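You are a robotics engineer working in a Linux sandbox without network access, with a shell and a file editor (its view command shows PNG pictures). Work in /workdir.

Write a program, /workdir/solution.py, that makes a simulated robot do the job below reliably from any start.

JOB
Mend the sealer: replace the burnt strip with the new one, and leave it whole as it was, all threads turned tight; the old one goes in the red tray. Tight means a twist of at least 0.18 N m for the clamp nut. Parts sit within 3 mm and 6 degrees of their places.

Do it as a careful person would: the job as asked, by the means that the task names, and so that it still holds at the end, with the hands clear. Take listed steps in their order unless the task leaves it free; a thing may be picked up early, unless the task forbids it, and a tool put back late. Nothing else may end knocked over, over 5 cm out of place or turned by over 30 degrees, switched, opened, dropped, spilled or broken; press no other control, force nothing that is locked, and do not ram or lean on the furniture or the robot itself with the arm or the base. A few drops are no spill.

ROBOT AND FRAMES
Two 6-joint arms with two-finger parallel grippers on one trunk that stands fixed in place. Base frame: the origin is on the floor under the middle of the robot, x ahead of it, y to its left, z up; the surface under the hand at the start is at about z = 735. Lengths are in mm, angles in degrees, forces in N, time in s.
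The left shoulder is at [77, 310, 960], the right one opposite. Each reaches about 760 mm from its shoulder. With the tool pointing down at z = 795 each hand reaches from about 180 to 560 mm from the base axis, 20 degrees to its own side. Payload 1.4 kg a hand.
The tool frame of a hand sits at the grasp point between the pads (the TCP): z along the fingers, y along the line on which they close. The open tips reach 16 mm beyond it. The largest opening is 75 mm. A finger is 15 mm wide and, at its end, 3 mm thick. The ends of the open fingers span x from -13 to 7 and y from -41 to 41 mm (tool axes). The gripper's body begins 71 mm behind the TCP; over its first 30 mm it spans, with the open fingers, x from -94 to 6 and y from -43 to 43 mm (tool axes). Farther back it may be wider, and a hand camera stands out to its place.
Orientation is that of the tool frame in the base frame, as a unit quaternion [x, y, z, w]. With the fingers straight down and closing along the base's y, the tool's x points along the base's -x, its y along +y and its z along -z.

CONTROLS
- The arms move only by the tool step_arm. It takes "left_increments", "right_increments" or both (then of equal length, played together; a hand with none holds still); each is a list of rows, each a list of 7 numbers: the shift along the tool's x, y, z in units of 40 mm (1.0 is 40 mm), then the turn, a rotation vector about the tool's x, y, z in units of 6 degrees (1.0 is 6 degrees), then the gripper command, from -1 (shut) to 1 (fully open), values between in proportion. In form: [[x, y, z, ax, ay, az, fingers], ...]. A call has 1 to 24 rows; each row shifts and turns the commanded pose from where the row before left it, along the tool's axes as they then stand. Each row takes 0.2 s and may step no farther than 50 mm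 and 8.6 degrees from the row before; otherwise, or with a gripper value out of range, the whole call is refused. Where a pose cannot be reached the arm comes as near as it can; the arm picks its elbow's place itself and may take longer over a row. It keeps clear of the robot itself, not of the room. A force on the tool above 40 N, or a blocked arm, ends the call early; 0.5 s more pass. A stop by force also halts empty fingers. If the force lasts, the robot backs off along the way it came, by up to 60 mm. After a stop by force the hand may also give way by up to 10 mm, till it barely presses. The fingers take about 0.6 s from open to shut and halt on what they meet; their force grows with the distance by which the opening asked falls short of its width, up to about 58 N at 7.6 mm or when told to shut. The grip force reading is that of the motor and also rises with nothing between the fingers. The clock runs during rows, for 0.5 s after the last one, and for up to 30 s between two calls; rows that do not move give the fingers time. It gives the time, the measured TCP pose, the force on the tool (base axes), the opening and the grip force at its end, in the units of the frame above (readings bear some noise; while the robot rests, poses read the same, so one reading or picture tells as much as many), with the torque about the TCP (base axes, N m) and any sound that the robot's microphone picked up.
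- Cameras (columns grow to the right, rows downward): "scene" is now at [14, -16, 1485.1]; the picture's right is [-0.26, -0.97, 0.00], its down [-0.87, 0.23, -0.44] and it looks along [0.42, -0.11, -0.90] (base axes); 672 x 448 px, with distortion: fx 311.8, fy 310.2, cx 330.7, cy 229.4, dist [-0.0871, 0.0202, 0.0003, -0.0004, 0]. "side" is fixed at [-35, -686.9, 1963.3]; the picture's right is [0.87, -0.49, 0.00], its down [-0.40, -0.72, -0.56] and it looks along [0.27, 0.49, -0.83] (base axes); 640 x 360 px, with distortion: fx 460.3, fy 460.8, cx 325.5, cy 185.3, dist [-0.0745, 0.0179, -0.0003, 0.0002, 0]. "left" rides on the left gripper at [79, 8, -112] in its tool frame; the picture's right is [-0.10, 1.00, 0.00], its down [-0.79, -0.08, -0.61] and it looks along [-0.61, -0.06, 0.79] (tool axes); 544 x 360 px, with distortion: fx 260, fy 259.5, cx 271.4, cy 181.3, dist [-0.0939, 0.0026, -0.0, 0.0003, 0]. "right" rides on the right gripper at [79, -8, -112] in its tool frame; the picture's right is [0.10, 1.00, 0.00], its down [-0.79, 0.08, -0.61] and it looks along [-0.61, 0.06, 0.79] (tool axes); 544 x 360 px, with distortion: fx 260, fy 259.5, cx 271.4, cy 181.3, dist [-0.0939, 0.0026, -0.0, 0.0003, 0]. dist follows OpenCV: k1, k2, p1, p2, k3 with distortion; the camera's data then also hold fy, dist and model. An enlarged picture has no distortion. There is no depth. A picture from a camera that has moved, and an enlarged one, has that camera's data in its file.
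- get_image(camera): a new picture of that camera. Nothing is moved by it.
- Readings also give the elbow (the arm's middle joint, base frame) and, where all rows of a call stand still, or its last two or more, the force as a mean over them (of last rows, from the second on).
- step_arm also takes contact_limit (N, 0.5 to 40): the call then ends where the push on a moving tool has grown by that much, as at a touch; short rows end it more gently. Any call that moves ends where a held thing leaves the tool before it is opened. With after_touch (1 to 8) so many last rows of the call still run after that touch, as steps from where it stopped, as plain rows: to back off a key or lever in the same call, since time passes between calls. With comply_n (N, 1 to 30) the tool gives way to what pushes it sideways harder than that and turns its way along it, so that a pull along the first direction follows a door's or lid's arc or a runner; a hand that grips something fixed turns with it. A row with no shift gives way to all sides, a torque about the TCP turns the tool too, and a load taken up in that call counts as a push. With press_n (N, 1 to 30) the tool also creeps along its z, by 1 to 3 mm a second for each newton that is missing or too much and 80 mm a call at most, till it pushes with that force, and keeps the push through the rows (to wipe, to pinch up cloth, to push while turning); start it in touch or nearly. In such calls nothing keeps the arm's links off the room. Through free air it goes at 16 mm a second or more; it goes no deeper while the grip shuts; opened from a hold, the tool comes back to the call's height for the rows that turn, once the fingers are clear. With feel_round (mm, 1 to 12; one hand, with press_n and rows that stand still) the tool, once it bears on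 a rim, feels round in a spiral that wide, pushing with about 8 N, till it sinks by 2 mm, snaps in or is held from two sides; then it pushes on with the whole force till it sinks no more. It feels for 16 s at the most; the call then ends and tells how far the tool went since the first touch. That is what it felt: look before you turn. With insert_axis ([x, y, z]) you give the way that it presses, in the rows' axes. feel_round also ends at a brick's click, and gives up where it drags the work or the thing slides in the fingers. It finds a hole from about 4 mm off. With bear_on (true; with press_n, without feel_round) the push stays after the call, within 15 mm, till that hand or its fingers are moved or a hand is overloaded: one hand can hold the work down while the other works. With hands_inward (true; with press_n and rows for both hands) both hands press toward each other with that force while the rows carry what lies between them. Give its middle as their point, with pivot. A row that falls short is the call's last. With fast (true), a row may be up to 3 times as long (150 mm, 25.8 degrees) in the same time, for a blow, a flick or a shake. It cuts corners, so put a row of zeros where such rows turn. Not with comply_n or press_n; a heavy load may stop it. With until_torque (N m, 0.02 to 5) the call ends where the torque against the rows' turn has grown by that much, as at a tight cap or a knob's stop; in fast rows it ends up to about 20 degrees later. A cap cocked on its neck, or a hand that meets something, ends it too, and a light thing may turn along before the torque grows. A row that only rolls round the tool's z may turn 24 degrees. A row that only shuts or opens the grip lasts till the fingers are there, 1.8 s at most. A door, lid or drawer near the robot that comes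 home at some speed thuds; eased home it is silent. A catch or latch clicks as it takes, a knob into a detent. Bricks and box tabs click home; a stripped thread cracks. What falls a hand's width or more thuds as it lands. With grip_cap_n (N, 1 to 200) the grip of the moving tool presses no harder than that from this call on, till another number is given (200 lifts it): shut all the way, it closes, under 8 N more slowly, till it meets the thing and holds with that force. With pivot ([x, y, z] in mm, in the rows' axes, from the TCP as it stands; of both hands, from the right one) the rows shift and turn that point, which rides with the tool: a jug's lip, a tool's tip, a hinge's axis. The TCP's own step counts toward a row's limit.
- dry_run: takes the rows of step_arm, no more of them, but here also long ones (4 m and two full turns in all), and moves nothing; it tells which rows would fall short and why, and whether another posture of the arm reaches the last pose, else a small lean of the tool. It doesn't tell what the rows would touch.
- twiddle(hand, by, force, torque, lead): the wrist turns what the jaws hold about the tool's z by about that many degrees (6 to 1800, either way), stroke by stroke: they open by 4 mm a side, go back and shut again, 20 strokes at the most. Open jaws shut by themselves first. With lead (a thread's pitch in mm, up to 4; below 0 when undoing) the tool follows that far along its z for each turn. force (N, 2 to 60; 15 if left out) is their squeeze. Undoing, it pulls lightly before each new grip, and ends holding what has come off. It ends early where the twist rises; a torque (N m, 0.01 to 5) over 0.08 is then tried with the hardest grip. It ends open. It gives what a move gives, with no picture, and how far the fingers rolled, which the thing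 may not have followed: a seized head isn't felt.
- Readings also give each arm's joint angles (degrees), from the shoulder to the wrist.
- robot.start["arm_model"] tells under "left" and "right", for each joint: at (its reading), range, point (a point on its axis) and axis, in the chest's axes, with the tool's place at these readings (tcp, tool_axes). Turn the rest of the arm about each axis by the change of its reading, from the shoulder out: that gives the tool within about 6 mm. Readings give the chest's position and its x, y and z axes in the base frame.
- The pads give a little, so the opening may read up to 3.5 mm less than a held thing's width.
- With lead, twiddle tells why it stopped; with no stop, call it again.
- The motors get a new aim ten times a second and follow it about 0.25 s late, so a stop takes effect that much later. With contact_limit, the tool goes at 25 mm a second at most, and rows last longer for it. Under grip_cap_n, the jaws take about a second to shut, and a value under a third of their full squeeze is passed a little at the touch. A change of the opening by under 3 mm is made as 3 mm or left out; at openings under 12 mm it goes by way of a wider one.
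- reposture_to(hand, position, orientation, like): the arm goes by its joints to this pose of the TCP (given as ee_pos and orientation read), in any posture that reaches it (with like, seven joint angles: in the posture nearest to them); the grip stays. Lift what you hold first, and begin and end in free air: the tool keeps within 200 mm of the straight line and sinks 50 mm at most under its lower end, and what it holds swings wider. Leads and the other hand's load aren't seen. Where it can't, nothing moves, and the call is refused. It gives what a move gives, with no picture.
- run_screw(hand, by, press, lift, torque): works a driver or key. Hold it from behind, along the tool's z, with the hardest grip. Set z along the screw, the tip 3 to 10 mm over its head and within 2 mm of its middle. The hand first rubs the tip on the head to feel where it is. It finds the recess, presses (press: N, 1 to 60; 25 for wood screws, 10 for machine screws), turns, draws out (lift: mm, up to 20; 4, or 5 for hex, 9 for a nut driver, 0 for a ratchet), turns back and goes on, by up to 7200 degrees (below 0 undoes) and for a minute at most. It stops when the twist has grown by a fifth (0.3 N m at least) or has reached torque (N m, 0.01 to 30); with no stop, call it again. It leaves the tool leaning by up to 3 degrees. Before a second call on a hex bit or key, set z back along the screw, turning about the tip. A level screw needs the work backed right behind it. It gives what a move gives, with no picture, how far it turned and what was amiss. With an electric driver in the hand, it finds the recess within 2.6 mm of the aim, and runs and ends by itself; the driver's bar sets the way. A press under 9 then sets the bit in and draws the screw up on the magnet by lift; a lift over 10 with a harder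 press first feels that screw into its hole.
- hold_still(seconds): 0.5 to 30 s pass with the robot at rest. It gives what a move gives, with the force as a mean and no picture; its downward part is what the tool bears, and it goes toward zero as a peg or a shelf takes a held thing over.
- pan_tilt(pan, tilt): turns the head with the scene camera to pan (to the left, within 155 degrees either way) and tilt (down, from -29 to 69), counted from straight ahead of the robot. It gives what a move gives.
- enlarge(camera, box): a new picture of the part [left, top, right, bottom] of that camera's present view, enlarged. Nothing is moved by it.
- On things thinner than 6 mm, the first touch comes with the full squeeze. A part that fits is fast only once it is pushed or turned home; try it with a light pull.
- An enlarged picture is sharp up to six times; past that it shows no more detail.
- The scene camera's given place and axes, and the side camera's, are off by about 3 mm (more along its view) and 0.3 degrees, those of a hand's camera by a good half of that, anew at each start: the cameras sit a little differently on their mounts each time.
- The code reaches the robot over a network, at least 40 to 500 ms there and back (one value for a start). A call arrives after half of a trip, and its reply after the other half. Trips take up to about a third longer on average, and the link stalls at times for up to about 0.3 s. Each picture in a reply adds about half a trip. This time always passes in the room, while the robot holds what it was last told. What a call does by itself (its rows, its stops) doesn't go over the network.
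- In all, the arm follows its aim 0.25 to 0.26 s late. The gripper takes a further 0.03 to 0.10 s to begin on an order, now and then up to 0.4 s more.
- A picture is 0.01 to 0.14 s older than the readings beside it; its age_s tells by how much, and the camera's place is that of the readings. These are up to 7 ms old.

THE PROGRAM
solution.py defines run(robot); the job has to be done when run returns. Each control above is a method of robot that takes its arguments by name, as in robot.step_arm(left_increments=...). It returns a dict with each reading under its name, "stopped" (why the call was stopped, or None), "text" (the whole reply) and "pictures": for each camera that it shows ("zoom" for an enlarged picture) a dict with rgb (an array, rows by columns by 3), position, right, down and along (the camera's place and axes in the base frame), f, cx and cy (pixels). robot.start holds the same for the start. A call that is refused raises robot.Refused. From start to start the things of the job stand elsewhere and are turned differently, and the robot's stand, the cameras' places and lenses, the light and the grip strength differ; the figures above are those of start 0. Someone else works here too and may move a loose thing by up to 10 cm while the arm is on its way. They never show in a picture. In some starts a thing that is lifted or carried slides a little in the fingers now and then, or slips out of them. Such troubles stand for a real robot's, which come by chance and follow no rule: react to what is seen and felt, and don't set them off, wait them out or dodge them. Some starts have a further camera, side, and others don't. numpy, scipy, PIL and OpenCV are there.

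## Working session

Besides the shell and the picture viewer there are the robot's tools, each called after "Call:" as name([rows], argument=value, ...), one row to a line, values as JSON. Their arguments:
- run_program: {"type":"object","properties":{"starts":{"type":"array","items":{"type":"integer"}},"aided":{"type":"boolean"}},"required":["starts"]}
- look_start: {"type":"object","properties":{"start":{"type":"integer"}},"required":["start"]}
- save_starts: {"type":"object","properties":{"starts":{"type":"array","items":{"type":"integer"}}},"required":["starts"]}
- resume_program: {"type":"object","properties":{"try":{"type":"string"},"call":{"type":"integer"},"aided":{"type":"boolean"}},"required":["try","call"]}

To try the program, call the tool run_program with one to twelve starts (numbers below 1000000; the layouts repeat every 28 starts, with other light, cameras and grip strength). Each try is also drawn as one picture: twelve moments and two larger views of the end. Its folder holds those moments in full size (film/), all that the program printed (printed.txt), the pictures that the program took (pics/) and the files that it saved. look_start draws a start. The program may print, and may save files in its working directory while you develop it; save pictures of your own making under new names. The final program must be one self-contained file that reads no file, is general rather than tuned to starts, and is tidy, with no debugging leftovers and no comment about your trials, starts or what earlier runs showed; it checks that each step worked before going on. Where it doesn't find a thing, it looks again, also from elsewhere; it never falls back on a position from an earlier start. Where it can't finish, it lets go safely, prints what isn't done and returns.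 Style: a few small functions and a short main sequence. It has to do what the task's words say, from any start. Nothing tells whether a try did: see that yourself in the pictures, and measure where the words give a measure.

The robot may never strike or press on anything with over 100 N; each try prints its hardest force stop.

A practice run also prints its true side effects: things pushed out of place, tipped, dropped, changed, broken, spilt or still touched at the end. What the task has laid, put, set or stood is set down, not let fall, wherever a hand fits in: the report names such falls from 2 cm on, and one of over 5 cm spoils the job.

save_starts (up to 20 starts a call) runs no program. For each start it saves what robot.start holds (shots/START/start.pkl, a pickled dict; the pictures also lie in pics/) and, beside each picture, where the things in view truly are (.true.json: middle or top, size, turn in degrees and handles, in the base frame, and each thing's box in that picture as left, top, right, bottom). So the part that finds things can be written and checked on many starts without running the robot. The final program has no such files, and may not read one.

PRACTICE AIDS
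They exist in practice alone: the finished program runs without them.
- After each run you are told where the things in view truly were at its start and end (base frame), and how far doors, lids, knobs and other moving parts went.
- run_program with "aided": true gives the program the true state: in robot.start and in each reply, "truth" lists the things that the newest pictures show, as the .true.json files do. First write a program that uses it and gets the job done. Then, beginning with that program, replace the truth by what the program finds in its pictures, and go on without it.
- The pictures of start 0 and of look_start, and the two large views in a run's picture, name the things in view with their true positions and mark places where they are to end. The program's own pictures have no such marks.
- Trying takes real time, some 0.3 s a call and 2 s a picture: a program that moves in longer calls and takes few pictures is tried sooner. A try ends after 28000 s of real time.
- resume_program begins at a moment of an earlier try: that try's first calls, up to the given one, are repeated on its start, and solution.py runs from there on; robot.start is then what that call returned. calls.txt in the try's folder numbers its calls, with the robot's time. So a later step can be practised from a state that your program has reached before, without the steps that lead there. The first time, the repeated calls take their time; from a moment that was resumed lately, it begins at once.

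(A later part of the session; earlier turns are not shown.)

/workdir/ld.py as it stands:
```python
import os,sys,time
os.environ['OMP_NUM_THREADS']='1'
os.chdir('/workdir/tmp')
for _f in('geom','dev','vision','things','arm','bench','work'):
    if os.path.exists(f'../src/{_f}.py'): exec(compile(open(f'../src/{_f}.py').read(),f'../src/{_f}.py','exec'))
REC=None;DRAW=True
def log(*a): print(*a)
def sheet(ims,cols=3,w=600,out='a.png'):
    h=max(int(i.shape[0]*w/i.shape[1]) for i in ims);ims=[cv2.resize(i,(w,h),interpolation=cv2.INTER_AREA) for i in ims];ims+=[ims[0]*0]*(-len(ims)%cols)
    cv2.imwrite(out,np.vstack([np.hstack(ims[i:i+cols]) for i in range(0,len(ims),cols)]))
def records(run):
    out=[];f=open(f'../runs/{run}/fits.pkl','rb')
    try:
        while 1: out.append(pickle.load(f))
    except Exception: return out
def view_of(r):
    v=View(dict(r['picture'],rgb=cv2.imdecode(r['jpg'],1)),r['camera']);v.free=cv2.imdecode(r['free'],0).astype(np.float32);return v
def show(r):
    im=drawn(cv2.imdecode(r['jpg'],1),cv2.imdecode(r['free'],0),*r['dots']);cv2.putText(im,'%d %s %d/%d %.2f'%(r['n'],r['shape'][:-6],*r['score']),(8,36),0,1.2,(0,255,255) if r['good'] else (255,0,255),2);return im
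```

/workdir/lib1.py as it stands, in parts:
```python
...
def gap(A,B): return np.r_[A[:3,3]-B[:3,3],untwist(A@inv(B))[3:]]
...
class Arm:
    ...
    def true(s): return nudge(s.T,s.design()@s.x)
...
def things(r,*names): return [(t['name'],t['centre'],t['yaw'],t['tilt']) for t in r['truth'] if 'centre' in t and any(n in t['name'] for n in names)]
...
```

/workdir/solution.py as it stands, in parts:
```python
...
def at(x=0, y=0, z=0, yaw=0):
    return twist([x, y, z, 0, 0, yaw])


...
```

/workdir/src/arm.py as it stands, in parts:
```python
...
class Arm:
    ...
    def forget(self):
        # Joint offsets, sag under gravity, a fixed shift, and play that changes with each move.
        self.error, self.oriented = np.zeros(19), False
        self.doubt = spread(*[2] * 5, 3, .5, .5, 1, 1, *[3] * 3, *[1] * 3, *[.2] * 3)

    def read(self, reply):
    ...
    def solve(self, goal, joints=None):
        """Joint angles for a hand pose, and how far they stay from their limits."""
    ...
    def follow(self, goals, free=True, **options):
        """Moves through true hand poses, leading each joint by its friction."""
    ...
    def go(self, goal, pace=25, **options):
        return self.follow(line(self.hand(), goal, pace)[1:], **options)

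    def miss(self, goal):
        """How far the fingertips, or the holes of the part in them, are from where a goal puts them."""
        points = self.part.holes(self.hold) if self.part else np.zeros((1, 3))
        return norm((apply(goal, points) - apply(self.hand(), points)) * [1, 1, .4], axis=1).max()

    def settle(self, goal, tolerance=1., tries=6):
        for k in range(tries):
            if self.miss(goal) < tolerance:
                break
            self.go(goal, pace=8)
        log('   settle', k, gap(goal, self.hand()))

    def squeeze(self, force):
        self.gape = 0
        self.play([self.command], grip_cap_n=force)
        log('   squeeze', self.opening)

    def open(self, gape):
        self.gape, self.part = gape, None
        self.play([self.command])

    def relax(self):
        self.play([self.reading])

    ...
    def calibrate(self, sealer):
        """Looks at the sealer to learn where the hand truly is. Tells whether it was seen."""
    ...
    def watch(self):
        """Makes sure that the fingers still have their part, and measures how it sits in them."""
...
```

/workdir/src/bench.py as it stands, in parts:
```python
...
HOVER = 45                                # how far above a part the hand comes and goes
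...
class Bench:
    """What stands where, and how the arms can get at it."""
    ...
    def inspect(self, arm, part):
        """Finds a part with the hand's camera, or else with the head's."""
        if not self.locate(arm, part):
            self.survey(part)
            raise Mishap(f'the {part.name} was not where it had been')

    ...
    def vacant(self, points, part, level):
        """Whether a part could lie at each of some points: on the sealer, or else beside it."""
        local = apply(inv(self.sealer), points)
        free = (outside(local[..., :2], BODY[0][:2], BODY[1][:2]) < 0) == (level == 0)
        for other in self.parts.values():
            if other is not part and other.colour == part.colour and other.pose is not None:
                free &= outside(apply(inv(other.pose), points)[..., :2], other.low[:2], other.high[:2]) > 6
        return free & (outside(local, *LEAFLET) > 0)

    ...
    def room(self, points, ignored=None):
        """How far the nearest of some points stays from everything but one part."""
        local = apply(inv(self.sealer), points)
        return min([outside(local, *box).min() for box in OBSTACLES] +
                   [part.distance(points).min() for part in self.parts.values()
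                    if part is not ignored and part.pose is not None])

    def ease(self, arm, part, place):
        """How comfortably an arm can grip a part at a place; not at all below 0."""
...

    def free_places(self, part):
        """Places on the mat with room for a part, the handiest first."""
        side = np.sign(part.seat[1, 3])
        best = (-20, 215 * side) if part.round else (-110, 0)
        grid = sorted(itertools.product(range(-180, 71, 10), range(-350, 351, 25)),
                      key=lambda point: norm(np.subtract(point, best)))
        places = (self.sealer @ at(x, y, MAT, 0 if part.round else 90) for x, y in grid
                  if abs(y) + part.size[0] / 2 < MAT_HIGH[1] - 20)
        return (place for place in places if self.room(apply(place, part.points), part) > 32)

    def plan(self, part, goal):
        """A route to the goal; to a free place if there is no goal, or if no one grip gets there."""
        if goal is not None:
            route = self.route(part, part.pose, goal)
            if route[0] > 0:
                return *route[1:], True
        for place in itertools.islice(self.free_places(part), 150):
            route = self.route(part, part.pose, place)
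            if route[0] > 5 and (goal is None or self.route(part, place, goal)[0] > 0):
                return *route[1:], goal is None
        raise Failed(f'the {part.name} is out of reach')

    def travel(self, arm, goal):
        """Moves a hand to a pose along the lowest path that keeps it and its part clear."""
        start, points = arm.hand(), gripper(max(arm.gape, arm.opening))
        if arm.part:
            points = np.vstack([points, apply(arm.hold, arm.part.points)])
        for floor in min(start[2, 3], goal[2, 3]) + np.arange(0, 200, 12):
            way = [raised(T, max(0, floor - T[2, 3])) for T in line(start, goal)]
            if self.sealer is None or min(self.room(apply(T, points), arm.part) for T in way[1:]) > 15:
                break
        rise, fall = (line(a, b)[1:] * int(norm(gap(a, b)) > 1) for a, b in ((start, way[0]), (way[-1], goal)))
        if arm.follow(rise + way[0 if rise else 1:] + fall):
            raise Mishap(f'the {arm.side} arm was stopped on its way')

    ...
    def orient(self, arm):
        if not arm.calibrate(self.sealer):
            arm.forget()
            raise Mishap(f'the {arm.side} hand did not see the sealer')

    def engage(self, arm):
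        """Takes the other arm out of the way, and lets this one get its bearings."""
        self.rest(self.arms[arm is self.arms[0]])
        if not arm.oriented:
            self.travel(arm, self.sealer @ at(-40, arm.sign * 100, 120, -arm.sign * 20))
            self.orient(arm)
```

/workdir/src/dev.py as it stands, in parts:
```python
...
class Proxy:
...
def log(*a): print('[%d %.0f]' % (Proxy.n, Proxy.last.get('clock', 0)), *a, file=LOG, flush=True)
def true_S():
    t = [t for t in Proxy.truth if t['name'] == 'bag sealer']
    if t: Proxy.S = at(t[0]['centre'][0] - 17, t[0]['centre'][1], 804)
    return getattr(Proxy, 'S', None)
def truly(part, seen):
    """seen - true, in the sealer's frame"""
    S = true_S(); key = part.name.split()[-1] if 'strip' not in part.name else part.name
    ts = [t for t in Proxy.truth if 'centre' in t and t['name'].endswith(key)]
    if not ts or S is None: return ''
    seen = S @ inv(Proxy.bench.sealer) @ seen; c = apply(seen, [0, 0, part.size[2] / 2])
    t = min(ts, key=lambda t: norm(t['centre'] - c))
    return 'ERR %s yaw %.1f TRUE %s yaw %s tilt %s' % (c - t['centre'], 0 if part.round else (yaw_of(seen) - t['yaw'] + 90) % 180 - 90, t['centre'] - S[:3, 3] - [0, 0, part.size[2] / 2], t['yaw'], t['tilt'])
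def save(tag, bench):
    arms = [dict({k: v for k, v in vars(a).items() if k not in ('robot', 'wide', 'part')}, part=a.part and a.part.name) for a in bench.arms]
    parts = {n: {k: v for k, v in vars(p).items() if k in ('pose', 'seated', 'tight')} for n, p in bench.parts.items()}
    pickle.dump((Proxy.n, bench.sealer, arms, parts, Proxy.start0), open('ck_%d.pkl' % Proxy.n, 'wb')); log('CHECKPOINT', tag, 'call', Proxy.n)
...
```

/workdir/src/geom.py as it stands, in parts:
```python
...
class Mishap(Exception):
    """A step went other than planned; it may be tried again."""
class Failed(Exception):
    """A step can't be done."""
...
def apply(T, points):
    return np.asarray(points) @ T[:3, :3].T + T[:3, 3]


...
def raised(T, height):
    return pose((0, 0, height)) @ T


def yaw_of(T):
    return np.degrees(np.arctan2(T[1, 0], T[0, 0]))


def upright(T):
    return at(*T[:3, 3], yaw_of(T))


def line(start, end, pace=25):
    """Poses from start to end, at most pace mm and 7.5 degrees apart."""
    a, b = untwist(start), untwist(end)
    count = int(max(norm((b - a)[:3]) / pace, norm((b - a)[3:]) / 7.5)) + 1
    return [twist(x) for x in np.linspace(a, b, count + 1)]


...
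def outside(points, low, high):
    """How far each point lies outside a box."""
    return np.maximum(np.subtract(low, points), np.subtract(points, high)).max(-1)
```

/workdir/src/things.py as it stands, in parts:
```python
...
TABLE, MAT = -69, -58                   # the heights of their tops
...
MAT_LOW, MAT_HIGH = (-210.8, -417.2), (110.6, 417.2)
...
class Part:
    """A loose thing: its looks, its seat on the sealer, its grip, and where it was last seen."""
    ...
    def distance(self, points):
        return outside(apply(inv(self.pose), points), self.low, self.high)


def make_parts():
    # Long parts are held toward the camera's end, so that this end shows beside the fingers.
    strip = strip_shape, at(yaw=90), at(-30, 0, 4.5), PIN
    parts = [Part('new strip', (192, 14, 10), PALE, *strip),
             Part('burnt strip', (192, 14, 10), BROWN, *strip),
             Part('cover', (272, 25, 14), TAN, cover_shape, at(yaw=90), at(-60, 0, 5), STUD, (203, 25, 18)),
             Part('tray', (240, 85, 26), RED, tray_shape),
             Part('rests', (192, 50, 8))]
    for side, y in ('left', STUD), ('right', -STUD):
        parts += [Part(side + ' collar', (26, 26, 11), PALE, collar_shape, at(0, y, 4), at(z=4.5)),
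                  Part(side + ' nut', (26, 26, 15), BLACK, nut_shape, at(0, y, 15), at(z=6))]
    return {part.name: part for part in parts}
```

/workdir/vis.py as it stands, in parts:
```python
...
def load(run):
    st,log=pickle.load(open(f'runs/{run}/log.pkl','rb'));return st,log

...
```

View /workdir/tmp/a.png

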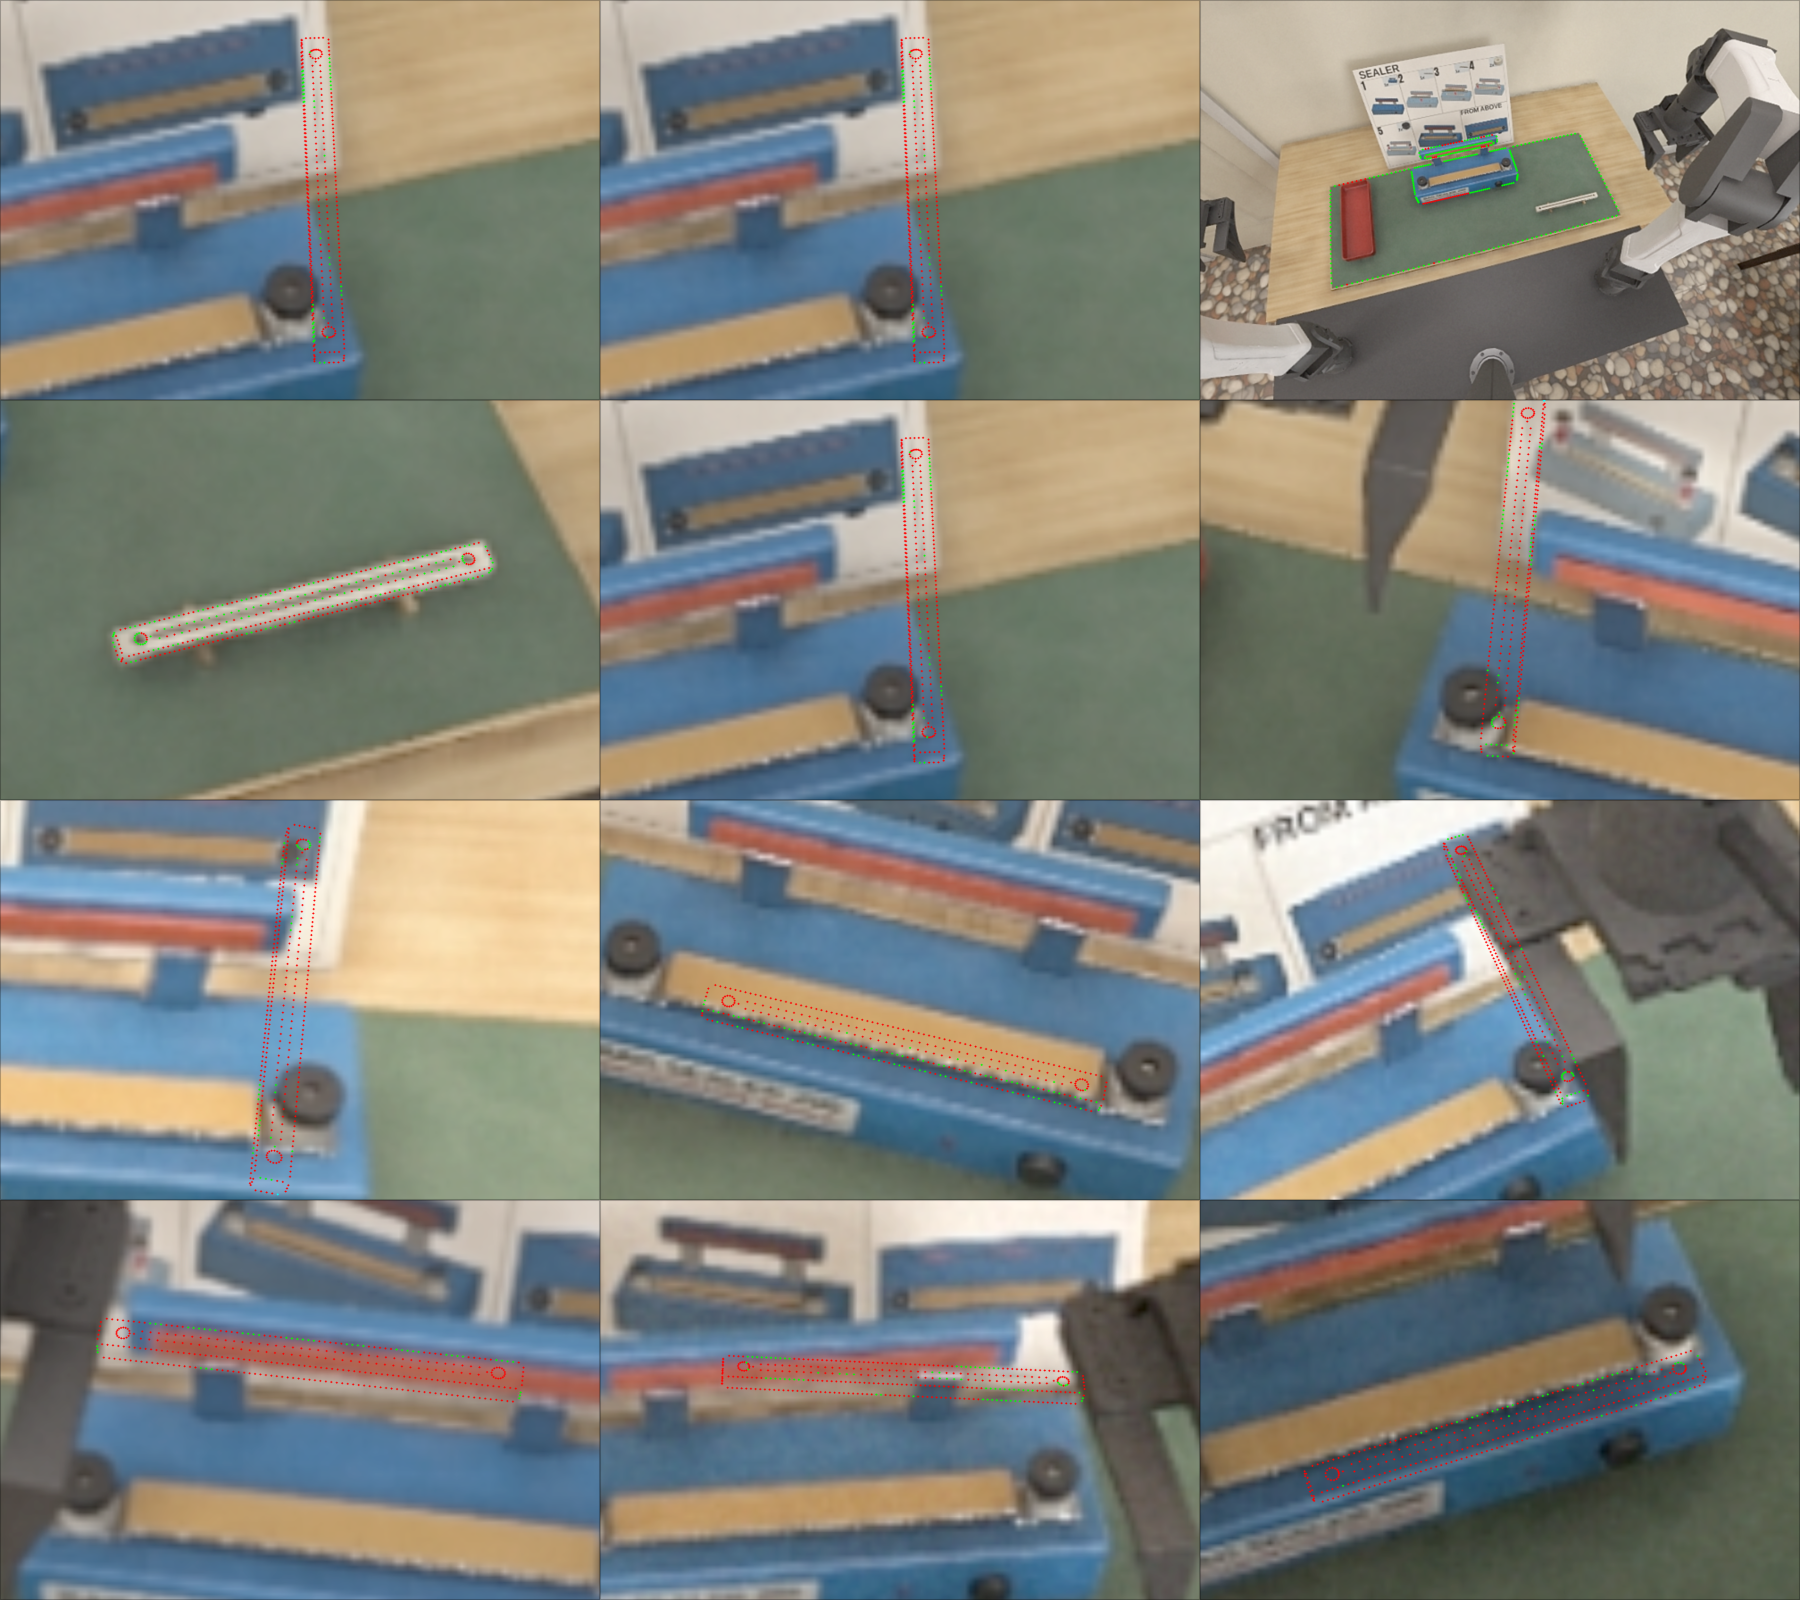

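```bash
cd /workdir && python3 - <<'EOF'
s=open('src/dev.py').read()
a=s.index('def true_S');b=s.index('def truly')
s=s[:a]+'''def true_S():
    S = Proxy.bench and Proxy.bench.sealer
    return None if S is None else at(round((S[0, 3] + 5) / 50) * 50 - 5, round(S[1, 3] / 50) * 50, 804)
'''+s[b:]
open('src/dev.py','w').write(s)
EOF
export OMP_NUM_THREADS=1; python3 t12.py | cut -c1-260 | sed 's/np.int64//g;s/np.float64//g' | tail -40
```

```text
0 [3.73 7.84 1.   0.   0.   0.16] 2.4 [(0.91, 0.29), (0.87, 0.07)] ['ERR [ 3. -4. -8.] yaw 0.0 ', 'ERR [0. 0. 0.] yaw -90.0 '] []
1 [-0.93 -1.53  1.03  0.    0.    0.21] 2.4 [(0.91, 0.27), (0.8, 0.07)] ['ERR [ 3. -4. -8.] yaw 0.0 ', 'ERR [-4.  0.  0.] yaw -90.0 '] []
2 [ 6.49  6.1  -1.06  0.    0.    0.18] 2.4 [(0.5, 0.32), (0.89, 0.08)] ['ERR [325. 534.  -8.] yaw -78.0 ', 'ERR [0. 0. 0.] yaw -90.0 '] []
3 [-1.44  4.92  1.11  0.    0.    0.01] 2.4 [(0.92, 0.16), (0.85, 0.07)] ['ERR [ 3. -4. -8.] yaw 0.0 ', 'ERR [0. 0. 0.] yaw -90.0 '] []
4 [ 5.92  2.87 -7.06  0.    0.    0.32] 2.4 [(0.88, 0.19), (0.89, 0.07)] ['ERR [ 3. -4. -8.] yaw 0.0 ', 'ERR [-0.  0.  0.] yaw -90.0 '] []
5 [-2.81 -0.75 -2.    0.    0.   -0.14] 2.3 [(0.93, 0.19), (0.57, 0.08)] ['ERR [ 3. -4. -8.] yaw 0.0 ', 'ERR [-6.  2.  0.] yaw -88.0 '] []
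6 [ 5.17  0.71 -5.22  0.    0.    0.06] 2.4 [(0.8, 0.31), (0.88, 0.06)] ['ERR [ 3. -4. -8.] yaw 0.0 ', 'ERR [-0.  0.  0.] yaw -90.0 '] []
7 [-3.69 -3.82 -5.15  0.    0.   -0.49] 2.4 [(0.8, 0.2), (0.9, 0.06)] ['ERR [ 3. -6. -8.] yaw 0.0 ', 'ERR [-2.  2.  0.] yaw -90.0 '] []
8 [ 0.03 -1.36 -0.67  0.    0.   -0.09] 2.4 [(0.89, 0.37), (0.39, 0.06)] ['ERR [ 3. -4. -8.] yaw 0.0 ', 'ERR [-4.  4.  0.] yaw -88.0 '] []
9 [-3.92  2.67 -3.88  0.    0.    0.24] 2.4 [(0.91, 0.23), (0.26, 0.09)] ['ERR [ 5. -4. -8.] yaw 0.0 ', 'ERR [-10.   0.   0.] yaw -90.0 '] []
10 [ 5.57  1.25 -6.13  0.    0.    0.02] 2.4 [(0.86, 0.21), (0.87, 0.06)] ['ERR [ 3. -4. -8.] yaw 0.0 ', 'ERR [0. 0. 0.] yaw -90.0 '] []
11 [ 0.84  5.08 -4.82  0.    0.    0.19] 2.3 [(0.88, 0.24), (0.9, 0.08)] ['ERR [ 3. -4. -8.] yaw 0.0 ', 'ERR [ 0. -0.  0.] yaw -90.0 '] []
12 [ 1.9  -3.81  0.23  0.    0.   -0.01] 2.3 [(0.83, 0.24), (0.64, 0.05)] ['ERR [ 3. -4. -8.] yaw 0.0 ', 'ERR [-10.  -4.   0.] yaw 88.0 '] []
13 [ 0.67  1.59 -4.54  0.    0.    0.17] 2.4 [(0.9, 0.28), (0.87, 0.09)] ['ERR [ 3. -4. -8.] yaw 0.0 ', 'ERR [-2. -0.  0.] yaw -90.0 '] []
14 [ 4.24 -1.04 -4.48  0.    0.    0.05] 2.4 [(0.9, 0.23), (0.89, 0.07)] ['ERR [ 1. -6. -8.] yaw 0.0 ', 'ERR [-4.  2.  0.] yaw -90.0 '] []
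15 [ 0.39 -3.35 -6.93  0.    0.    0.15] 2.5 [(0.92, 0.24), (0.88, 0.06)] ['ERR [ 3. -4. -8.] yaw 0.0 ', 'ERR [ 0. -0.  0.] yaw -90.0 '] []
16 [ 1.08  6.17 -1.96  0.    0.    0.54] 2.4 [(0.84, 0.21), (0.43, 0.06)] ['ERR [ 3. -4. -8.] yaw 0.0 ', 'ERR [-18.  14.   0.] yaw -80.0 '] []
17 [ 5.42 -1.18 -3.23  0.    0.    0.01] 2.3 [(0.82, 0.17), (0.86, 0.07)] ['ERR [ 3. -4. -8.] yaw 0.0 ', 'ERR [0. 0. 0.] yaw -90.0 '] []
18 [ 8.71  2.69 -7.43  0.    0.   -0.44] 2.4 [(0.82, 0.18), (0.87, 0.07)] ['ERR [ 3. -6. -8.] yaw 0.0 ', 'ERR [-4.  2.  0.] yaw -88.0 '] []
19 [3.26 1.77 0.35 0.   0.   0.14] 2.5 [(0.9, 0.24), (0.21, 0.08)] ['ERR [ 3. -2. -8.] yaw 0.0 ', 'ERR [-48. -38.   0.] yaw 64.0 '] []
20 [-1.16  4.44 -3.99  0.    0.    0.24] 2.5 [(0.91, 0.18), (0.87, 0.07)] ['ERR [ 3. -4. -8.] yaw 0.0 ', 'ERR [ 0. -0.  0.] yaw -90.0 '] []
21 [1.82 2.45 4.82 0.   0.   0.1 ] 2.5 [(0.85, 0.25), (0.86, 0.07)] ['ERR [ 3. -4. -8.] yaw 0.0 ', 'ERR [ 0. -0.  0.] yaw -90.0 '] []
22 [3.02 5.16 2.59 0.   0.   0.77] 2.4 [(0.91, 0.23), (0.29, 0.08)] ['ERR [ 3. -4. -8.] yaw 0.0 ', 'ERR [-4. 16.  0.] yaw 84.0 '] []
23 [-0.33 -3.04  1.68  0.    0.   -0.52] 2.4 [(0.85, 0.33), (0.44, 0.07)] ['ERR [ 3. -4. -8.] yaw 0.0 ', 'ERR [-26. -14.   0.] yaw 80.0 '] []
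24 [ 1.94  5.14 -2.73  0.    0.   -0.03] 2.4 [(0.92, 0.21), (0.63, 0.07)] ['ERR [ 3. -4. -8.] yaw 0.0 ', 'ERR [-10.  -2.   0.] yaw 88.0 '] []
25 FAILED the tray is nowhere to be seen False
26 [-2.56  3.28 -0.68  0.    0.    0.03] 2.3 [(0.92, 0.21), (0.19, 0.08), (0.19, 0.08), (0.19, 0.08), (0.84, 0.16), (0.88, 0.07)] ['ERR [ 3. -4. -8.] yaw 0.0 ', 'ERR [ 3. -4. -8.] yaw 0.0 ', 'ERR [-0.  0.  0.] yaw -90.0 '] []
27 [ 8.18 -3.76 -3.01  0.    0.   -0.1 ] 2.3 [(0.94, 0.18), (0.87, 0.07)] ['ERR [ 3. -4. -8.] yaw 0.0 ', 'ERR [0. 0. 0.] yaw -90.0 '] []
```

```bash
cd /workdir && python3 - <<'EOF'
def sub(path, old, new):
    s=open(path).read(); assert s.count(old)==1,(path,old,s.count(old)); open(path,'w').write(s.replace(old,new))
sub('src/bench.py',"return free & (outside(local, *LEAFLET) > 0)","return free & (local[..., 0] < MAT_HIGH[0])")
sub('src/arm.py',"*[3] * 3,","*[6] * 3,")
EOF
cat > src/work.py <<'EOF'

# ---------------------------------------------------------------- the work

GRIP = 30      # N
TIGHT = .3     # N m


def pick(bench, arm, part):
    """Takes a part, undoing it first if it is a nut on its stud, and lifts it."""
    bench.engage(arm)
    arm.gape = part.gape
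    bench.travel(arm, part.hand(part.pose, HOVER))
    for height in HOVER, 15:
        arm.settle(part.hand(part.pose, height), 2)
        expected = part.pose
        if part.seated:
            bench.orient(arm)
        else:
            bench.inspect(arm, part)
        if norm(gap(part.pose, expected)[[0, 1, 5]]) > 15:
            raise Mishap(f'the {part.name} has been moved')
        if part.seated and part.threaded:
            unscrew(bench, arm, part)
            break
    else:
        arm.settle(part.hand(part.pose))
        grasp(arm, part)
    part.seated = False
    if arm.go(raised(arm.hand(), HOVER), pace=5, free=False):
        raise Mishap(f'the {part.name} is stuck')
    arm.watch()


def grasp(arm, part):
    arm.squeeze(GRIP)
    if abs(arm.opening - part.size[1]) > 3:
        raise Mishap(f'the fingers missed the {part.name}')
    arm.part, arm.hold = part, inv(part.grip)


def release(arm):
    arm.relax()
    arm.open(arm.part.gape)
    arm.go(raised(arm.hand(), HOVER), pace=12)


def strokes(bench, arm, nut):
    """The hand's pose on a nut by its yaw and the nut's height, and the yaws that a stroke spans."""
    hand = lambda yaw, height: nut.hand(bench.sealer @ nut.seat @ at(yaw=yaw), height)
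    yaws = [yaw for yaw in range(-105, 106, 5) if bench.ease(arm, nut, bench.sealer @ nut.seat @ at(yaw=yaw)) > 3]
    run = max(np.split(yaws, np.flatnonzero(np.diff(yaws) > 5) + 1), key=len)
    spare = max(0, run[-1] - run[0] - 180) / 2
    log('   strokes', arm.side, run[0], run[-1])
    return hand, run[0] + spare, run[-1] - spare


def unscrew(bench, arm, nut):
    """Turns a nut stroke by stroke until it comes along at a light pull."""
    hand, first, last = strokes(bench, arm, nut)
    for yaw in last, first:
        bench.travel(arm, hand(yaw, 35))
        bench.orient(arm)
    height = max(0, (nut.pose - bench.sealer @ nut.seat)[2, 3])
    while height < 12:
        arm.settle(hand(first, height), 1.5, 3)
        bench.orient(arm)
        arm.settle(hand(first, height), 1.5, 2)
        grasp(arm, nut)
        arm.follow(line(hand(first, height), hand(last, height))[1:], free=False)
        nut.pose, before = raised(bench.sealer @ nut.seat, height), arm.hand()[2, 3]
        arm.go(hand(last, height + 10), free=False)
        log('   pull', round(height, 1), round(arm.hand()[2, 3] - before, 1), arm.force, arm.opening, truly(nut, nut.pose))
        if arm.hand()[2, 3] > before + 5:
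            return
        arm.go(hand(last, height), free=False)
        arm.open(nut.gape)
        height += (last - first) / 360
        arm.follow(line(hand(last, height), hand(first, height))[2::2], fast=True)
    raise Mishap(f'the {nut.name} does not come off')


def set_down(bench, arm, place):
    part = arm.part
    bench.travel(arm, raised(place, HOVER) @ inv(arm.hold))
    arm.calibrate(bench.sealer)
    arm.watch()
    arm.go(raised(place, 12) @ inv(arm.hold), pace=12)
    arm.go(raised(place, -4) @ inv(arm.hold), pace=4, free=False)
    part.pose = arm.hand() @ arm.hold
    log('   down', gap(part.pose, place), arm.force)
    release(arm)
    bench.inspect(arm, part)


def lower(arm, place, height, **options):
    """Lowers the held part to a height over a place. Returns how high its holes then are."""
    arm.go(raised(place, height) @ inv(arm.hold), free=False, **options)
    return heights(arm, place)


def heights(arm, place):
    arm.watch()
    holes = arm.part.holes(inv(place) @ arm.hand() @ arm.hold)
    log('   holes', (holes - arm.part.holes(np.eye(4))).ravel(), arm.force)
    return holes[:, 2]


def insert(bench, arm, place):
    """Brings the held part's holes over its pins or studs and lowers it onto them."""
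    part = arm.part
    top = (PIN_TOP if part.hole == PIN else STUD_TOP) - part.seat[2, 3]
    bench.travel(arm, raised(place, HOVER) @ inv(arm.hold))
    for attempt in range(5):
        for k in range(5):
            bench.orient(arm)
            arm.watch()
            if k > 1 and arm.miss(raised(place, top + 4) @ inv(arm.hold)) < .8:
                break
            arm.settle(raised(place, top + (4 if k else 12)) @ inv(arm.hold), .6, 4)
        log('ALIGNED', part.name, k, gap(arm.hand() @ arm.hold, place))
        save('aligned', bench)
        depth = lower(arm, place, top - 7, pace=2)
        for radius in 2, 3.5:
            if depth.max() > top - 2.5:
                wiggle(arm, raised(place, top - 7), radius)
                depth = heights(arm, place)
        if depth.max() < top - 2.5 and (part.threaded or lower(arm, place, -4, pace=3).max() < 3.5):
            log('INSERTED', part.name, attempt)
            return
        arm.go(raised(place, top + 12) @ inv(arm.hold), pace=5, free=False)
    raise Mishap(f'the {part.name} does not go on')


def wiggle(arm, place, radius):
    """Slides the held part in a growing spiral, swinging it a little if it is long."""
    s = np.linspace(0, 1, 45)[1:] ** .6
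    swing = np.degrees(radius / arm.part.hole) * .6 if arm.part.hole else 0
    path = [at(radius * r * np.cos(20 * r), radius * r * np.sin(20 * r), 0, swing * r * np.sin(47 * r)) for r in s]
    log('   wiggle', radius)
    arm.follow([place @ T @ inv(arm.hold) for T in path + [np.eye(4)]], free=False)


def tighten(bench, arm, nut):
    """Turns a nut that sits on the tip of its stud down, stroke by stroke, until it is tight."""
    hand, last, first = strokes(bench, arm, nut)
    height, yaw = 6, yaw_of(inv(bench.sealer) @ arm.hand())
    for k in range(int(3600 / (first - last))):
        before = arm.moment
        stopped = arm.follow(line(hand(yaw, height - 2), hand(last, height - 2.5))[1:], free=False, until_torque=TIGHT)
        turned = yaw - yaw_of(inv(bench.sealer) @ arm.hand())
        height = max(0, height - turned / 360)
        log('   stroke', k, round(turned), round(height, 1), stopped, before, arm.moment, arm.force, arm.opening)
        if stopped:
            save('stop', bench)
            return
        arm.open(nut.gape)
        arm.follow(line(arm.hand(), hand(first, height))[2::2], fast=True)
        arm.settle(hand(first, height), 1.5, 3)
        bench.orient(arm)
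        arm.settle(hand(first, height), 1.5, 2)
        log('   nut', truly(nut, raised(bench.sealer @ nut.seat, height)))
        save('stroke', bench)
        grasp(arm, nut)
        yaw = first
    raise Mishap(f'the {nut.name} does not get tight')


def fasten(bench, arm, place):
    part = arm.part
    insert(bench, arm, place)
    part.pose = place
    if part.threaded:
        tighten(bench, arm, part)
    release(arm)
    bench.inspect(arm, part)
    if not part.seated:
        raise Mishap(f'the {part.name} is not in its place')


def recover(bench):
    """Sets down whatever a hand still holds, and lifts the hands off the work."""
    for arm in bench.arms:
        if arm.part and arm.opening > arm.part.size[1] - 4:
            part = arm.part
            arm.go(raised(arm.hand(), 20), pace=5, free=False)
            place = next(place @ at(yaw=turn) for place in bench.free_places(part)
                         for turn in sorted(part.turns, key=abs) if bench.ease(arm, part, place @ at(yaw=turn)) > 5)
            bench.travel(arm, part.hand(place, HOVER))
            arm.go(part.hand(place, -3), pace=5, free=False)
            part.pose = place
            release(arm)
        elif arm.gape == 0:
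            arm.open(42)
            arm.go(raised(arm.hand(), 20), pace=12)


def move(bench, name, where):
    """Brings a part to the mat, into the tray or to its seat, trying again after any mishap."""
    part, tray = bench.parts[name], bench.parts['tray']
    for _ in range(8):
        try:
            goal = {'mat': lambda: None, 'seat': lambda: bench.sealer @ part.seat,
                    'tray': lambda: raised(upright(tray.pose), TRAY_FLOOR)}[where]()
            arm, part.pose, place, final = bench.plan(part, goal)
            log('MOVE', name, where, arm.side, gap(part.pose, bench.sealer)[[0, 1, 5]], gap(place, bench.sealer)[[0, 1, 5]], final)
            pick(bench, arm, part)
            save('picked', bench)
            if final and where == 'seat':
                fasten(bench, arm, place)
            else:
                set_down(bench, arm, place)
            if final:
                save('moved ' + name, bench)
                return
        except Mishap as mishap:
            log('MISHAP', mishap)
            recover(bench)
    raise Failed(f'the {name} could not be brought to its place')


STEPS = [('right nut', 'mat'), ('left nut', 'mat'), ('left collar', 'mat'), ('right collar', 'mat'),
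         ('cover', 'mat'), ('burnt strip', 'tray'), ('new strip', 'seat'), ('cover', 'seat'),
         ('right collar', 'seat'), ('left collar', 'seat'), ('left nut', 'seat'), ('right nut', 'seat')]

EOF
cat > t13.py <<'EOF'
exec(open('/workdir/ld.py').read())
class Fake:
    def __init__(s,n): s.start=pickle.load(open(f'../shots/{n}/start.pkl','rb'))
seen=set()
for n in range(28):
    c=[t for t in json.load(open(f'../shots/{n}/pics/000_scene.true.json'))['things'] if t['name']=='strip cover'][0]['centre']
    if tuple(c) in seen: continue
    seen.add(tuple(c));b=Proxy.bench=Bench(Fake(n));b.sealer=S=at(c[0],c[1],804);t=time.time()
    for p in b.parts.values():
        if p.seat is not None:p.pose=S@p.seat
    b.parts['new strip'].pose=S@at(-135,-270,-50,90);b.parts['rests'].pose=S@at(-135,-270,-58,90);b.parts['tray'].pose=S@at(-30,330,-58)
    out=[]
    for name,where in STEPS:
        part=b.parts[name]
        for k in range(3):
            goal={'mat':lambda:None,'seat':lambda:S@part.seat,'tray':lambda:raised(b.parts['tray'].pose,4)}[where]()
            if where=='tray': tp=b.parts['tray'].pose;b.parts['tray'].pose=None
            try: arm,st,pl,fin=b.plan(part,goal)
            except Failed as e: out.append('FAIL '+name);break
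            finally:
                if where=='tray':b.parts['tray'].pose=tp
            txt='%s:%s %d>%d'%(''.join(w[0] for w in name.split()),arm.side[0].upper(),round(yaw_of(st)),round(yaw_of(pl)))+(' @%d,%d'%tuple(gap(pl,S)[:2].round()) if where=='mat' or not fin else '')+' e%d/%d'%(b.ease(arm,part,st),b.ease(arm,part,pl))
            if part.threaded and where=='mat':
                lg=log;log=lambda*a:None;txt+=' [%d %d]'%strokes(b,arm,part)[1:];log=lg
            out.append(txt);part.pose=pl
            if fin:break
    print(n,c[:2],round(time.time()-t),'s',' | '.join(out))
EOF
export OMP_NUM_THREADS=1; python3 t13.py
```

```text
0 [445.0, -50.0] 2 s rn:R 0>0 @-20,-225 e16/17 [-80 100] | ln:L 0>0 @-20,225 e15/16 [-105 70] | lc:L -90>0 @-80,225 e14/16 | rc:R 90>0 @40,-225 e14/17 | c:R 90>90 @-110,0 e14/14 | bs:L -90>0 e13/-90 | ns:R 90>90 e6/14 | c:R 90>90 e14/14 | rc:R 0>90 e17/14 | lc:L 0>-90 e16/14 | ln:L 0>0 e16/15 | rn:R 0>0 e17/16
1 [395.0, 50.0] 2 s rn:R 0>0 @-20,-225 e15/16 [-70 105] | ln:L 0>0 @-20,225 e16/17 [-102 77] | lc:L -90>0 @-80,225 e14/17 | rc:R 90>0 @40,-225 e14/16 | c:L -90>-90 @-110,0 e14/14 | bs:L -90>0 e14/-90 | ns:R 90>90 e15/13 | c:L -90>-90 e14/14 | rc:R 0>90 e16/14 | lc:L 0>-90 e17/14 | ln:L 0>0 e17/16 | rn:R 0>0 e16/15
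2 [495.0, -50.0] 2 s rn:R 0>0 @-20,-225 e16/17 [-80 100] | ln:L 0>0 @-20,225 e15/16 [-105 55] | lc:L -90>0 @-80,225 e14/16 | rc:R 90>0 @40,-225 e14/17 | c:R 90>90 @-110,0 e14/14 | bs:R 90>90 @-170,0 e14/14 | bs:L -90>0 e13/-90 | ns:R 90>90 e9/14 | c:R 90>90 e14/14 | rc:R 0>90 e17/14 | lc:L 0>-90 e16/14 | ln:L 0>0 e16/15 | rn:R 0>0 e17/16
3 [445.0, 0.0] 2 s rn:R 0>0 @-20,-225 e15/16 [-77 102] | ln:L 0>0 @-20,225 e15/16 [-102 77] | lc:L -90>0 @-80,225 e14/16 | rc:R 90>0 @40,-225 e14/16 | c:L -90>-90 @-110,0 e14/14 | bs:L -90>0 e13/-90 | ns:R 90>90 e15/13 | c:L -90>-90 e14/14 | rc:R 0>90 e16/14 | lc:L 0>-90 e16/14 | ln:L 0>0 e16/15 | rn:R 0>0 e16/15
4 [445.0, -150.0] 3 s rn:R 0>0 @-20,-225 e17/17 [-87 92] | ln:L 0>0 @-20,225 e14/15 [-105 30] | lc:L -90>0 @-80,225 e13/15 | rc:R 90>0 @40,-225 e15/17 | c:R 90>90 @-110,0 e15/15 | bs:R 90>90 @-170,0 e15/15 | bs:L -90>0 e12/-90 | FAIL new strip | c:R 90>90 e15/15 | rc:R 0>90 e17/15 | lc:L 0>-90 e15/13 | ln:L 0>0 e15/14 | rn:R 0>0 e17/17
6 [495.0, -100.0] 3 s rn:R 0>0 @-20,-225 e16/17 [-85 95] | ln:L 0>0 @-20,225 e15/15 [-100 35] | lc:L -90>0 @-80,225 e13/15 | rc:R 90>0 @40,-225 e15/17 | c:R 90>90 @-110,0 e14/14 | bs:R 90>90 @-170,0 e14/14 | bs:L -90>0 e13/-90 | FAIL new strip | c:R 90>90 e14/14 | rc:R 0>90 e17/15 | lc:L 0>-90 e15/13 | ln:L 0>0 e15/15 | rn:R 0>0 e17/16
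7 [395.0, -150.0] 3 s rn:R 0>0 @-20,-225 e17/17 [-87 92] | ln:L 0>0 @-20,225 e14/15 [-105 50] | lc:L -90>0 @-80,225 e13/15 | rc:R 90>0 @40,-225 e15/17 | c:R 90>90 @-110,0 e15/15 | bs:L -90>0 e11/-90 | FAIL new strip | c:R 90>90 e15/15 | rc:R 0>90 e17/15 | lc:L 0>-90 e15/13 | ln:L 0>0 e15/14 | rn:R 0>0 e17/17
8 [495.0, 0.0] 2 s rn:R 0>0 @-20,-225 e15/16 [-70 105] | ln:L 0>0 @-20,225 e15/16 [-105 70] | lc:L -90>0 @-80,225 e14/16 | rc:R 90>0 @40,-225 e14/16 | c:L -90>-90 @-110,0 e14/14 | bs:L -90>0 e13/-90 | ns:R 90>90 e15/13 | c:L -90>-90 e14/14 | rc:R 0>90 e16/14 | lc:L 0>-90 e16/14 | ln:L 0>0 e16/15 | rn:R 0>0 e16/15
```

```bash
cd /workdir && python3 - <<'EOF'
def sub(path, old, new):
    s=open(path).read(); assert s.count(old)==1,(path,old,s.count(old)); open(path,'w').write(s.replace(old,new))
sub('src/things.py',"Part('rests', (192, 50, 8))","Part('rests', (130, 50, 8))")
sub('src/things.py','''        return outside(apply(inv(self.pose), points), self.low, self.high)
''','''        local = apply(inv(self.pose), points)
        hollow = -outside(local[:, :2], (-115, -38), (115, 38)) if self.name == 'tray' else -99
        return np.maximum(outside(local, self.low, self.high), hollow)
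''')
s=open('src/bench.py').read()
a=s.index('    def free_places(');b=s.index('    def travel(')
s=s[:a]+'''    def free_places(self, part):
        """Places on the mat with room for a part, the handiest first."""
        best = (-20, 220 * np.sign(part.seat[1, 3]), 0) if part.round else (-100, 0, 90)
        grid = itertools.product(range(-180, 81, 20), range(-380, 381, 40), [0] if part.round else (70, 90, 110))
        for x, y, yaw in sorted(grid, key=lambda spot: norm(np.subtract(spot, best))):
            points = apply(at(x, y, MAT, yaw), part.points)
            if (outside(points[:, :2], MAT_LOW, MAT_HIGH).max() < -10 and
                    self.room(apply(self.sealer, points), part, solid=True) > 30):
                yield self.sealer @ at(x, y, MAT, yaw)

    def plan(self, part, goal):
        """A route to the goal; to a free place if there is no goal, or if no one grip gets there."""
        if goal is not None:
            route = self.route(part, part.pose, goal)
            if route[0] > 0:
                return *route[1:], True
        for place in self.free_places(part):
            route = self.route(part, part.pose, place)
            if route[0] > 3 and (goal is None or self.route(part, place, goal)[0] > 3):
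                return *route[1:], goal is None
        raise Failed(f'the {part.name} is out of reach')

'''+s[b:]
s=s.replace(', part, solid=True) > 30',', part) > 30')
open('src/bench.py','w').write(s)
s=open('t13.py').read()
s=s.replace("            if where=='tray': tp=b.parts['tray'].pose;b.parts['tray'].pose=None\n","").replace("            finally:\n                if where=='tray':b.parts['tray'].pose=tp\n","")
s=s.replace("(-100, 0","(-100, 0")
open('t13.py','w').write(s)
EOF
sed -i 's/range(-380, 381, 40), \[0\]/range(-380, 381, 20), [0]/' src/bench.py
export OMP_NUM_THREADS=1; python3 t13.py | sed 's/| c:[LR] [-0-9>]* e[0-9/]* | rc.*//'
```

```text
0 [445.0, -50.0] 2 s rn:R 0>0 @-20,-220 e16/17 [-80 100] | ln:L 0>0 @-20,220 e15/16 [-105 70] | lc:L -90>0 @-80,220 e14/16 | rc:R 90>0 @-20,-280 e14/17 | c:R 90>90 @-100,0 e14/14 | bs:L -90>0 e13/17 | ns:R 90>90 e6/14 
1 [395.0, 50.0] 2 s rn:R 0>0 @-20,-220 e15/16 [-70 105] | ln:L 0>0 @-20,220 e16/17 [-102 77] | lc:L -90>0 @-80,220 e14/17 | rc:R 90>0 @-20,-280 e14/16 | c:L -90>-90 @-100,0 e14/14 | bs:L -90>0 e14/17 | ns:R 90>90 e15/13 
2 [495.0, -50.0] 2 s rn:R 0>0 @-20,-220 e16/17 [-80 100] | ln:L 0>0 @-20,220 e15/16 [-105 55] | lc:L -90>0 @-80,220 e14/16 | rc:R 90>0 @-20,-280 e14/17 | c:R 90>90 @-100,0 e14/14 | bs:R 90>90 @-160,0 e14/14 | bs:L -90>0 e13/17 | ns:R 90>90 e9/14 
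3 [445.0, 0.0] 2 s rn:R 0>0 @-20,-220 e15/16 [-77 102] | ln:L 0>0 @-20,220 e15/16 [-102 77] | lc:L -90>0 @-80,220 e14/16 | rc:R 90>0 @-20,-280 e14/17 | c:L -90>-90 @-100,0 e14/14 | bs:L -90>0 e13/17 | ns:R 90>90 e15/13 
4 [445.0, -150.0] 3 s rn:R 0>0 @-20,-220 e17/17 [-87 92] | ln:L 0>0 @-20,220 e14/15 [-105 30] | lc:L -90>0 @-80,220 e13/15 | rc:R 90>0 @-20,-280 e15/18 | c:R 90>90 @-100,0 e15/15 | bs:R 90>90 @-160,0 e15/15 | bs:L -90>0 e12/16 | FAIL new strip 
6 [495.0, -100.0] 3 s rn:R 0>0 @-20,-220 e16/17 [-85 95] | ln:L 0>0 @-20,220 e15/15 [-100 35] | lc:L -90>0 @-80,220 e13/15 | rc:R 90>0 @-20,-280 e15/17 | c:R 90>90 @-100,0 e14/14 | bs:R 90>90 @-160,0 e14/14 | bs:L -90>0 e13/16 | ns:R -90>-90 @60,-280 e16/16 | ns:R 90>90 e1/14 
7 [395.0, -150.0] 3 s rn:R 0>0 @-20,-220 e17/17 [-87 92] | ln:L 0>0 @-20,220 e14/15 [-105 50] | lc:L -90>0 @-80,220 e13/15 | rc:R 90>0 @-20,-280 e15/18 | c:R 90>90 @-100,0 e15/15 | bs:L -90>0 e11/16 | FAIL new strip 
8 [495.0, 0.0] 2 s rn:R 0>0 @-20,-220 e15/16 [-70 105] | ln:L 0>0 @-20,220 e15/16 [-105 70] | lc:L -90>0 @-80,220 e14/16 | rc:R 90>0 @-20,-280 e14/17 | c:L -90>-90 @-100,0 e14/14 | bs:L -90>0 e13/17 | ns:R 90>90 e15/13 
```

```bash
cd /workdir && cat > t14.py <<'EOF'
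exec(open('/workdir/ld.py').read())
class Fake:
    def __init__(s,n): s.start=pickle.load(open(f'../shots/{n}/start.pkl','rb'))
b=Bench(Fake(0));R=b.arms[1];print(R.range);p=b.parts['new strip']
for y in range(-560,60,40):
    row=[]
    for x in range(220,560,40):
        ok=[a for a in range(-175,180,5) if min(R.solve(at(x,y,z,a))[1] for z in(750,795))>5]
        row.append('%4d..%3d'%(ok[0],ok[-1]) if ok else '    -    ')
    print('%4d'%y,' '.join(row))
for cx,cy in((445,-150),(395,-150),(495,-100)):
    S=at(cx,cy,804)
    for yaw in(90,-90):
        for pl in(S@at(-135,-270,-50,yaw),S@at(0,0,0,yaw)): print(cx,cy,yaw,*R.solve(p.hand(pl)),R.solve(p.hand(pl,45))[1])
EOF
export OMP_NUM_THREADS=1; python3 t14.py
```

```text
[[-148.  173.]
 [ -88.  118.]
 [  20.  175.]
 [ -88.   88.]
 [   2.  178.]
 [-118.  118.]]
-560 -165.. 45 -160.. 55 -155.. 60 -150.. 65 -145.. 65 -145.. 70 -140.. 75 -130.. 70  -90.. 30
-520 -160.. 50 -155.. 60 -150.. 65 -145.. 70 -140.. 70 -140.. 75 -135.. 80 -135.. 80 -105.. 55
-480 -155.. 55 -145.. 65 -140.. 70 -140.. 75 -135.. 75 -135.. 80 -130.. 80 -130.. 85 -120.. 75
-440 -145.. 65 -140.. 70 -135.. 75 -130.. 80 -130.. 80 -130.. 85 -125.. 85 -125.. 90 -125.. 90
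-400 -135.. 70 -130.. 80 -130.. 80 -125.. 85 -125.. 90 -120.. 90 -120.. 95 -120.. 95 -120.. 95
-360 -125.. 80 -120.. 85 -120.. 90 -115.. 95 -115.. 95 -115.. 95 -115..100 -115..100 -115..100
-320 -110.. 95 -110..100 -110..100 -110..100 -110..100 -110..105 -110..105 -110..105 -110..105
-280  -95..110 -100..110 -100..110 -100..110 -100..110 -105..110 -105..110 -105..110 -105..110
-240  -80..125  -85..120  -90..120  -95..115  -95..115  -95..115 -100..115 -100..115 -100..115
-200  -70..135  -80..130  -80..130  -85..125  -90..125  -90..120  -90..120  -95..120  -95..120
-160  -65..145  -70..140  -75..135  -80..130  -80..130  -85..130  -85..125  -90..125  -90..125
-120  -55..155  -65..145  -70..140  -75..140  -75..135  -80..135  -80..130  -85..130  -75..120
 -80  -50..160  -60..155  -65..150  -70..145  -70..140  -75..140  -80..135  -80..135  -55..105
 -40  -45..165  -55..160  -60..155  -65..150  -65..145  -70..145  -75..140  -70..130  -30.. 90
   0  -45..170  -50..160  -55..160  -60..155  -65..150  -65..145  -70..145  -40..110    5.. 60
  40  -40..170  -45..165  -50..160  -55..155  -60..155  -65..150  -45..125  -10.. 85     -    
445 -150 90 [ -34.39   26.86  121.83   42.91   73.61 -126.05] -8.046212242568402 -8.046218102802783
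445 -150 90 [ 14.39  33.29  96.86  44.67  70.66 -74.7 ] 43.30210407976665 34.48034834011748
445 -150 -90 [-15.46  15.94 138.56  19.95 109.25  73.63] 36.437273814466295 40.17622370128032
445 -150 -90 [ 27.55  45.05  76.88  67.62 107.65 119.07] -1.0665676039746756 -1.0667425486099944
395 -150 90 [ -40.55   20.88  131.68   40.74   74.93 -132.29] -14.291801115982395 -14.291783782833221
395 -150 90 [ 16.44  23.97 111.54  38.59  70.85 -72.54] 45.45518022682765 39.861622202880895
395 -150 -90 [-19.06   7.34 150.2   15.68 108.86  69.84] 24.79830444747617 29.17069765983291
395 -150 -90 [ 30.95  36.02  92.56  62.02 107.05 122.57] -4.57086659642404 -4.571019853098406
495 -100 90 [ -21.99   29.27  117.5    40.97   71.51 -113.23] 4.772427817766015 4.77246155111024
495 -100 90 [ 18.88  46.1   74.89  52.28  71.12 -69.97] 35.715036779572415 27.1697337393975
495 -100 -90 [ -3.65  23.53 126.8   28.34 109.96  86.15] 31.85181723568418 31.85175972844779
495 -100 -90 [ 29.97  67.08  35.57  87.66 107.23 121.56] -3.5619649293120688 -90
```

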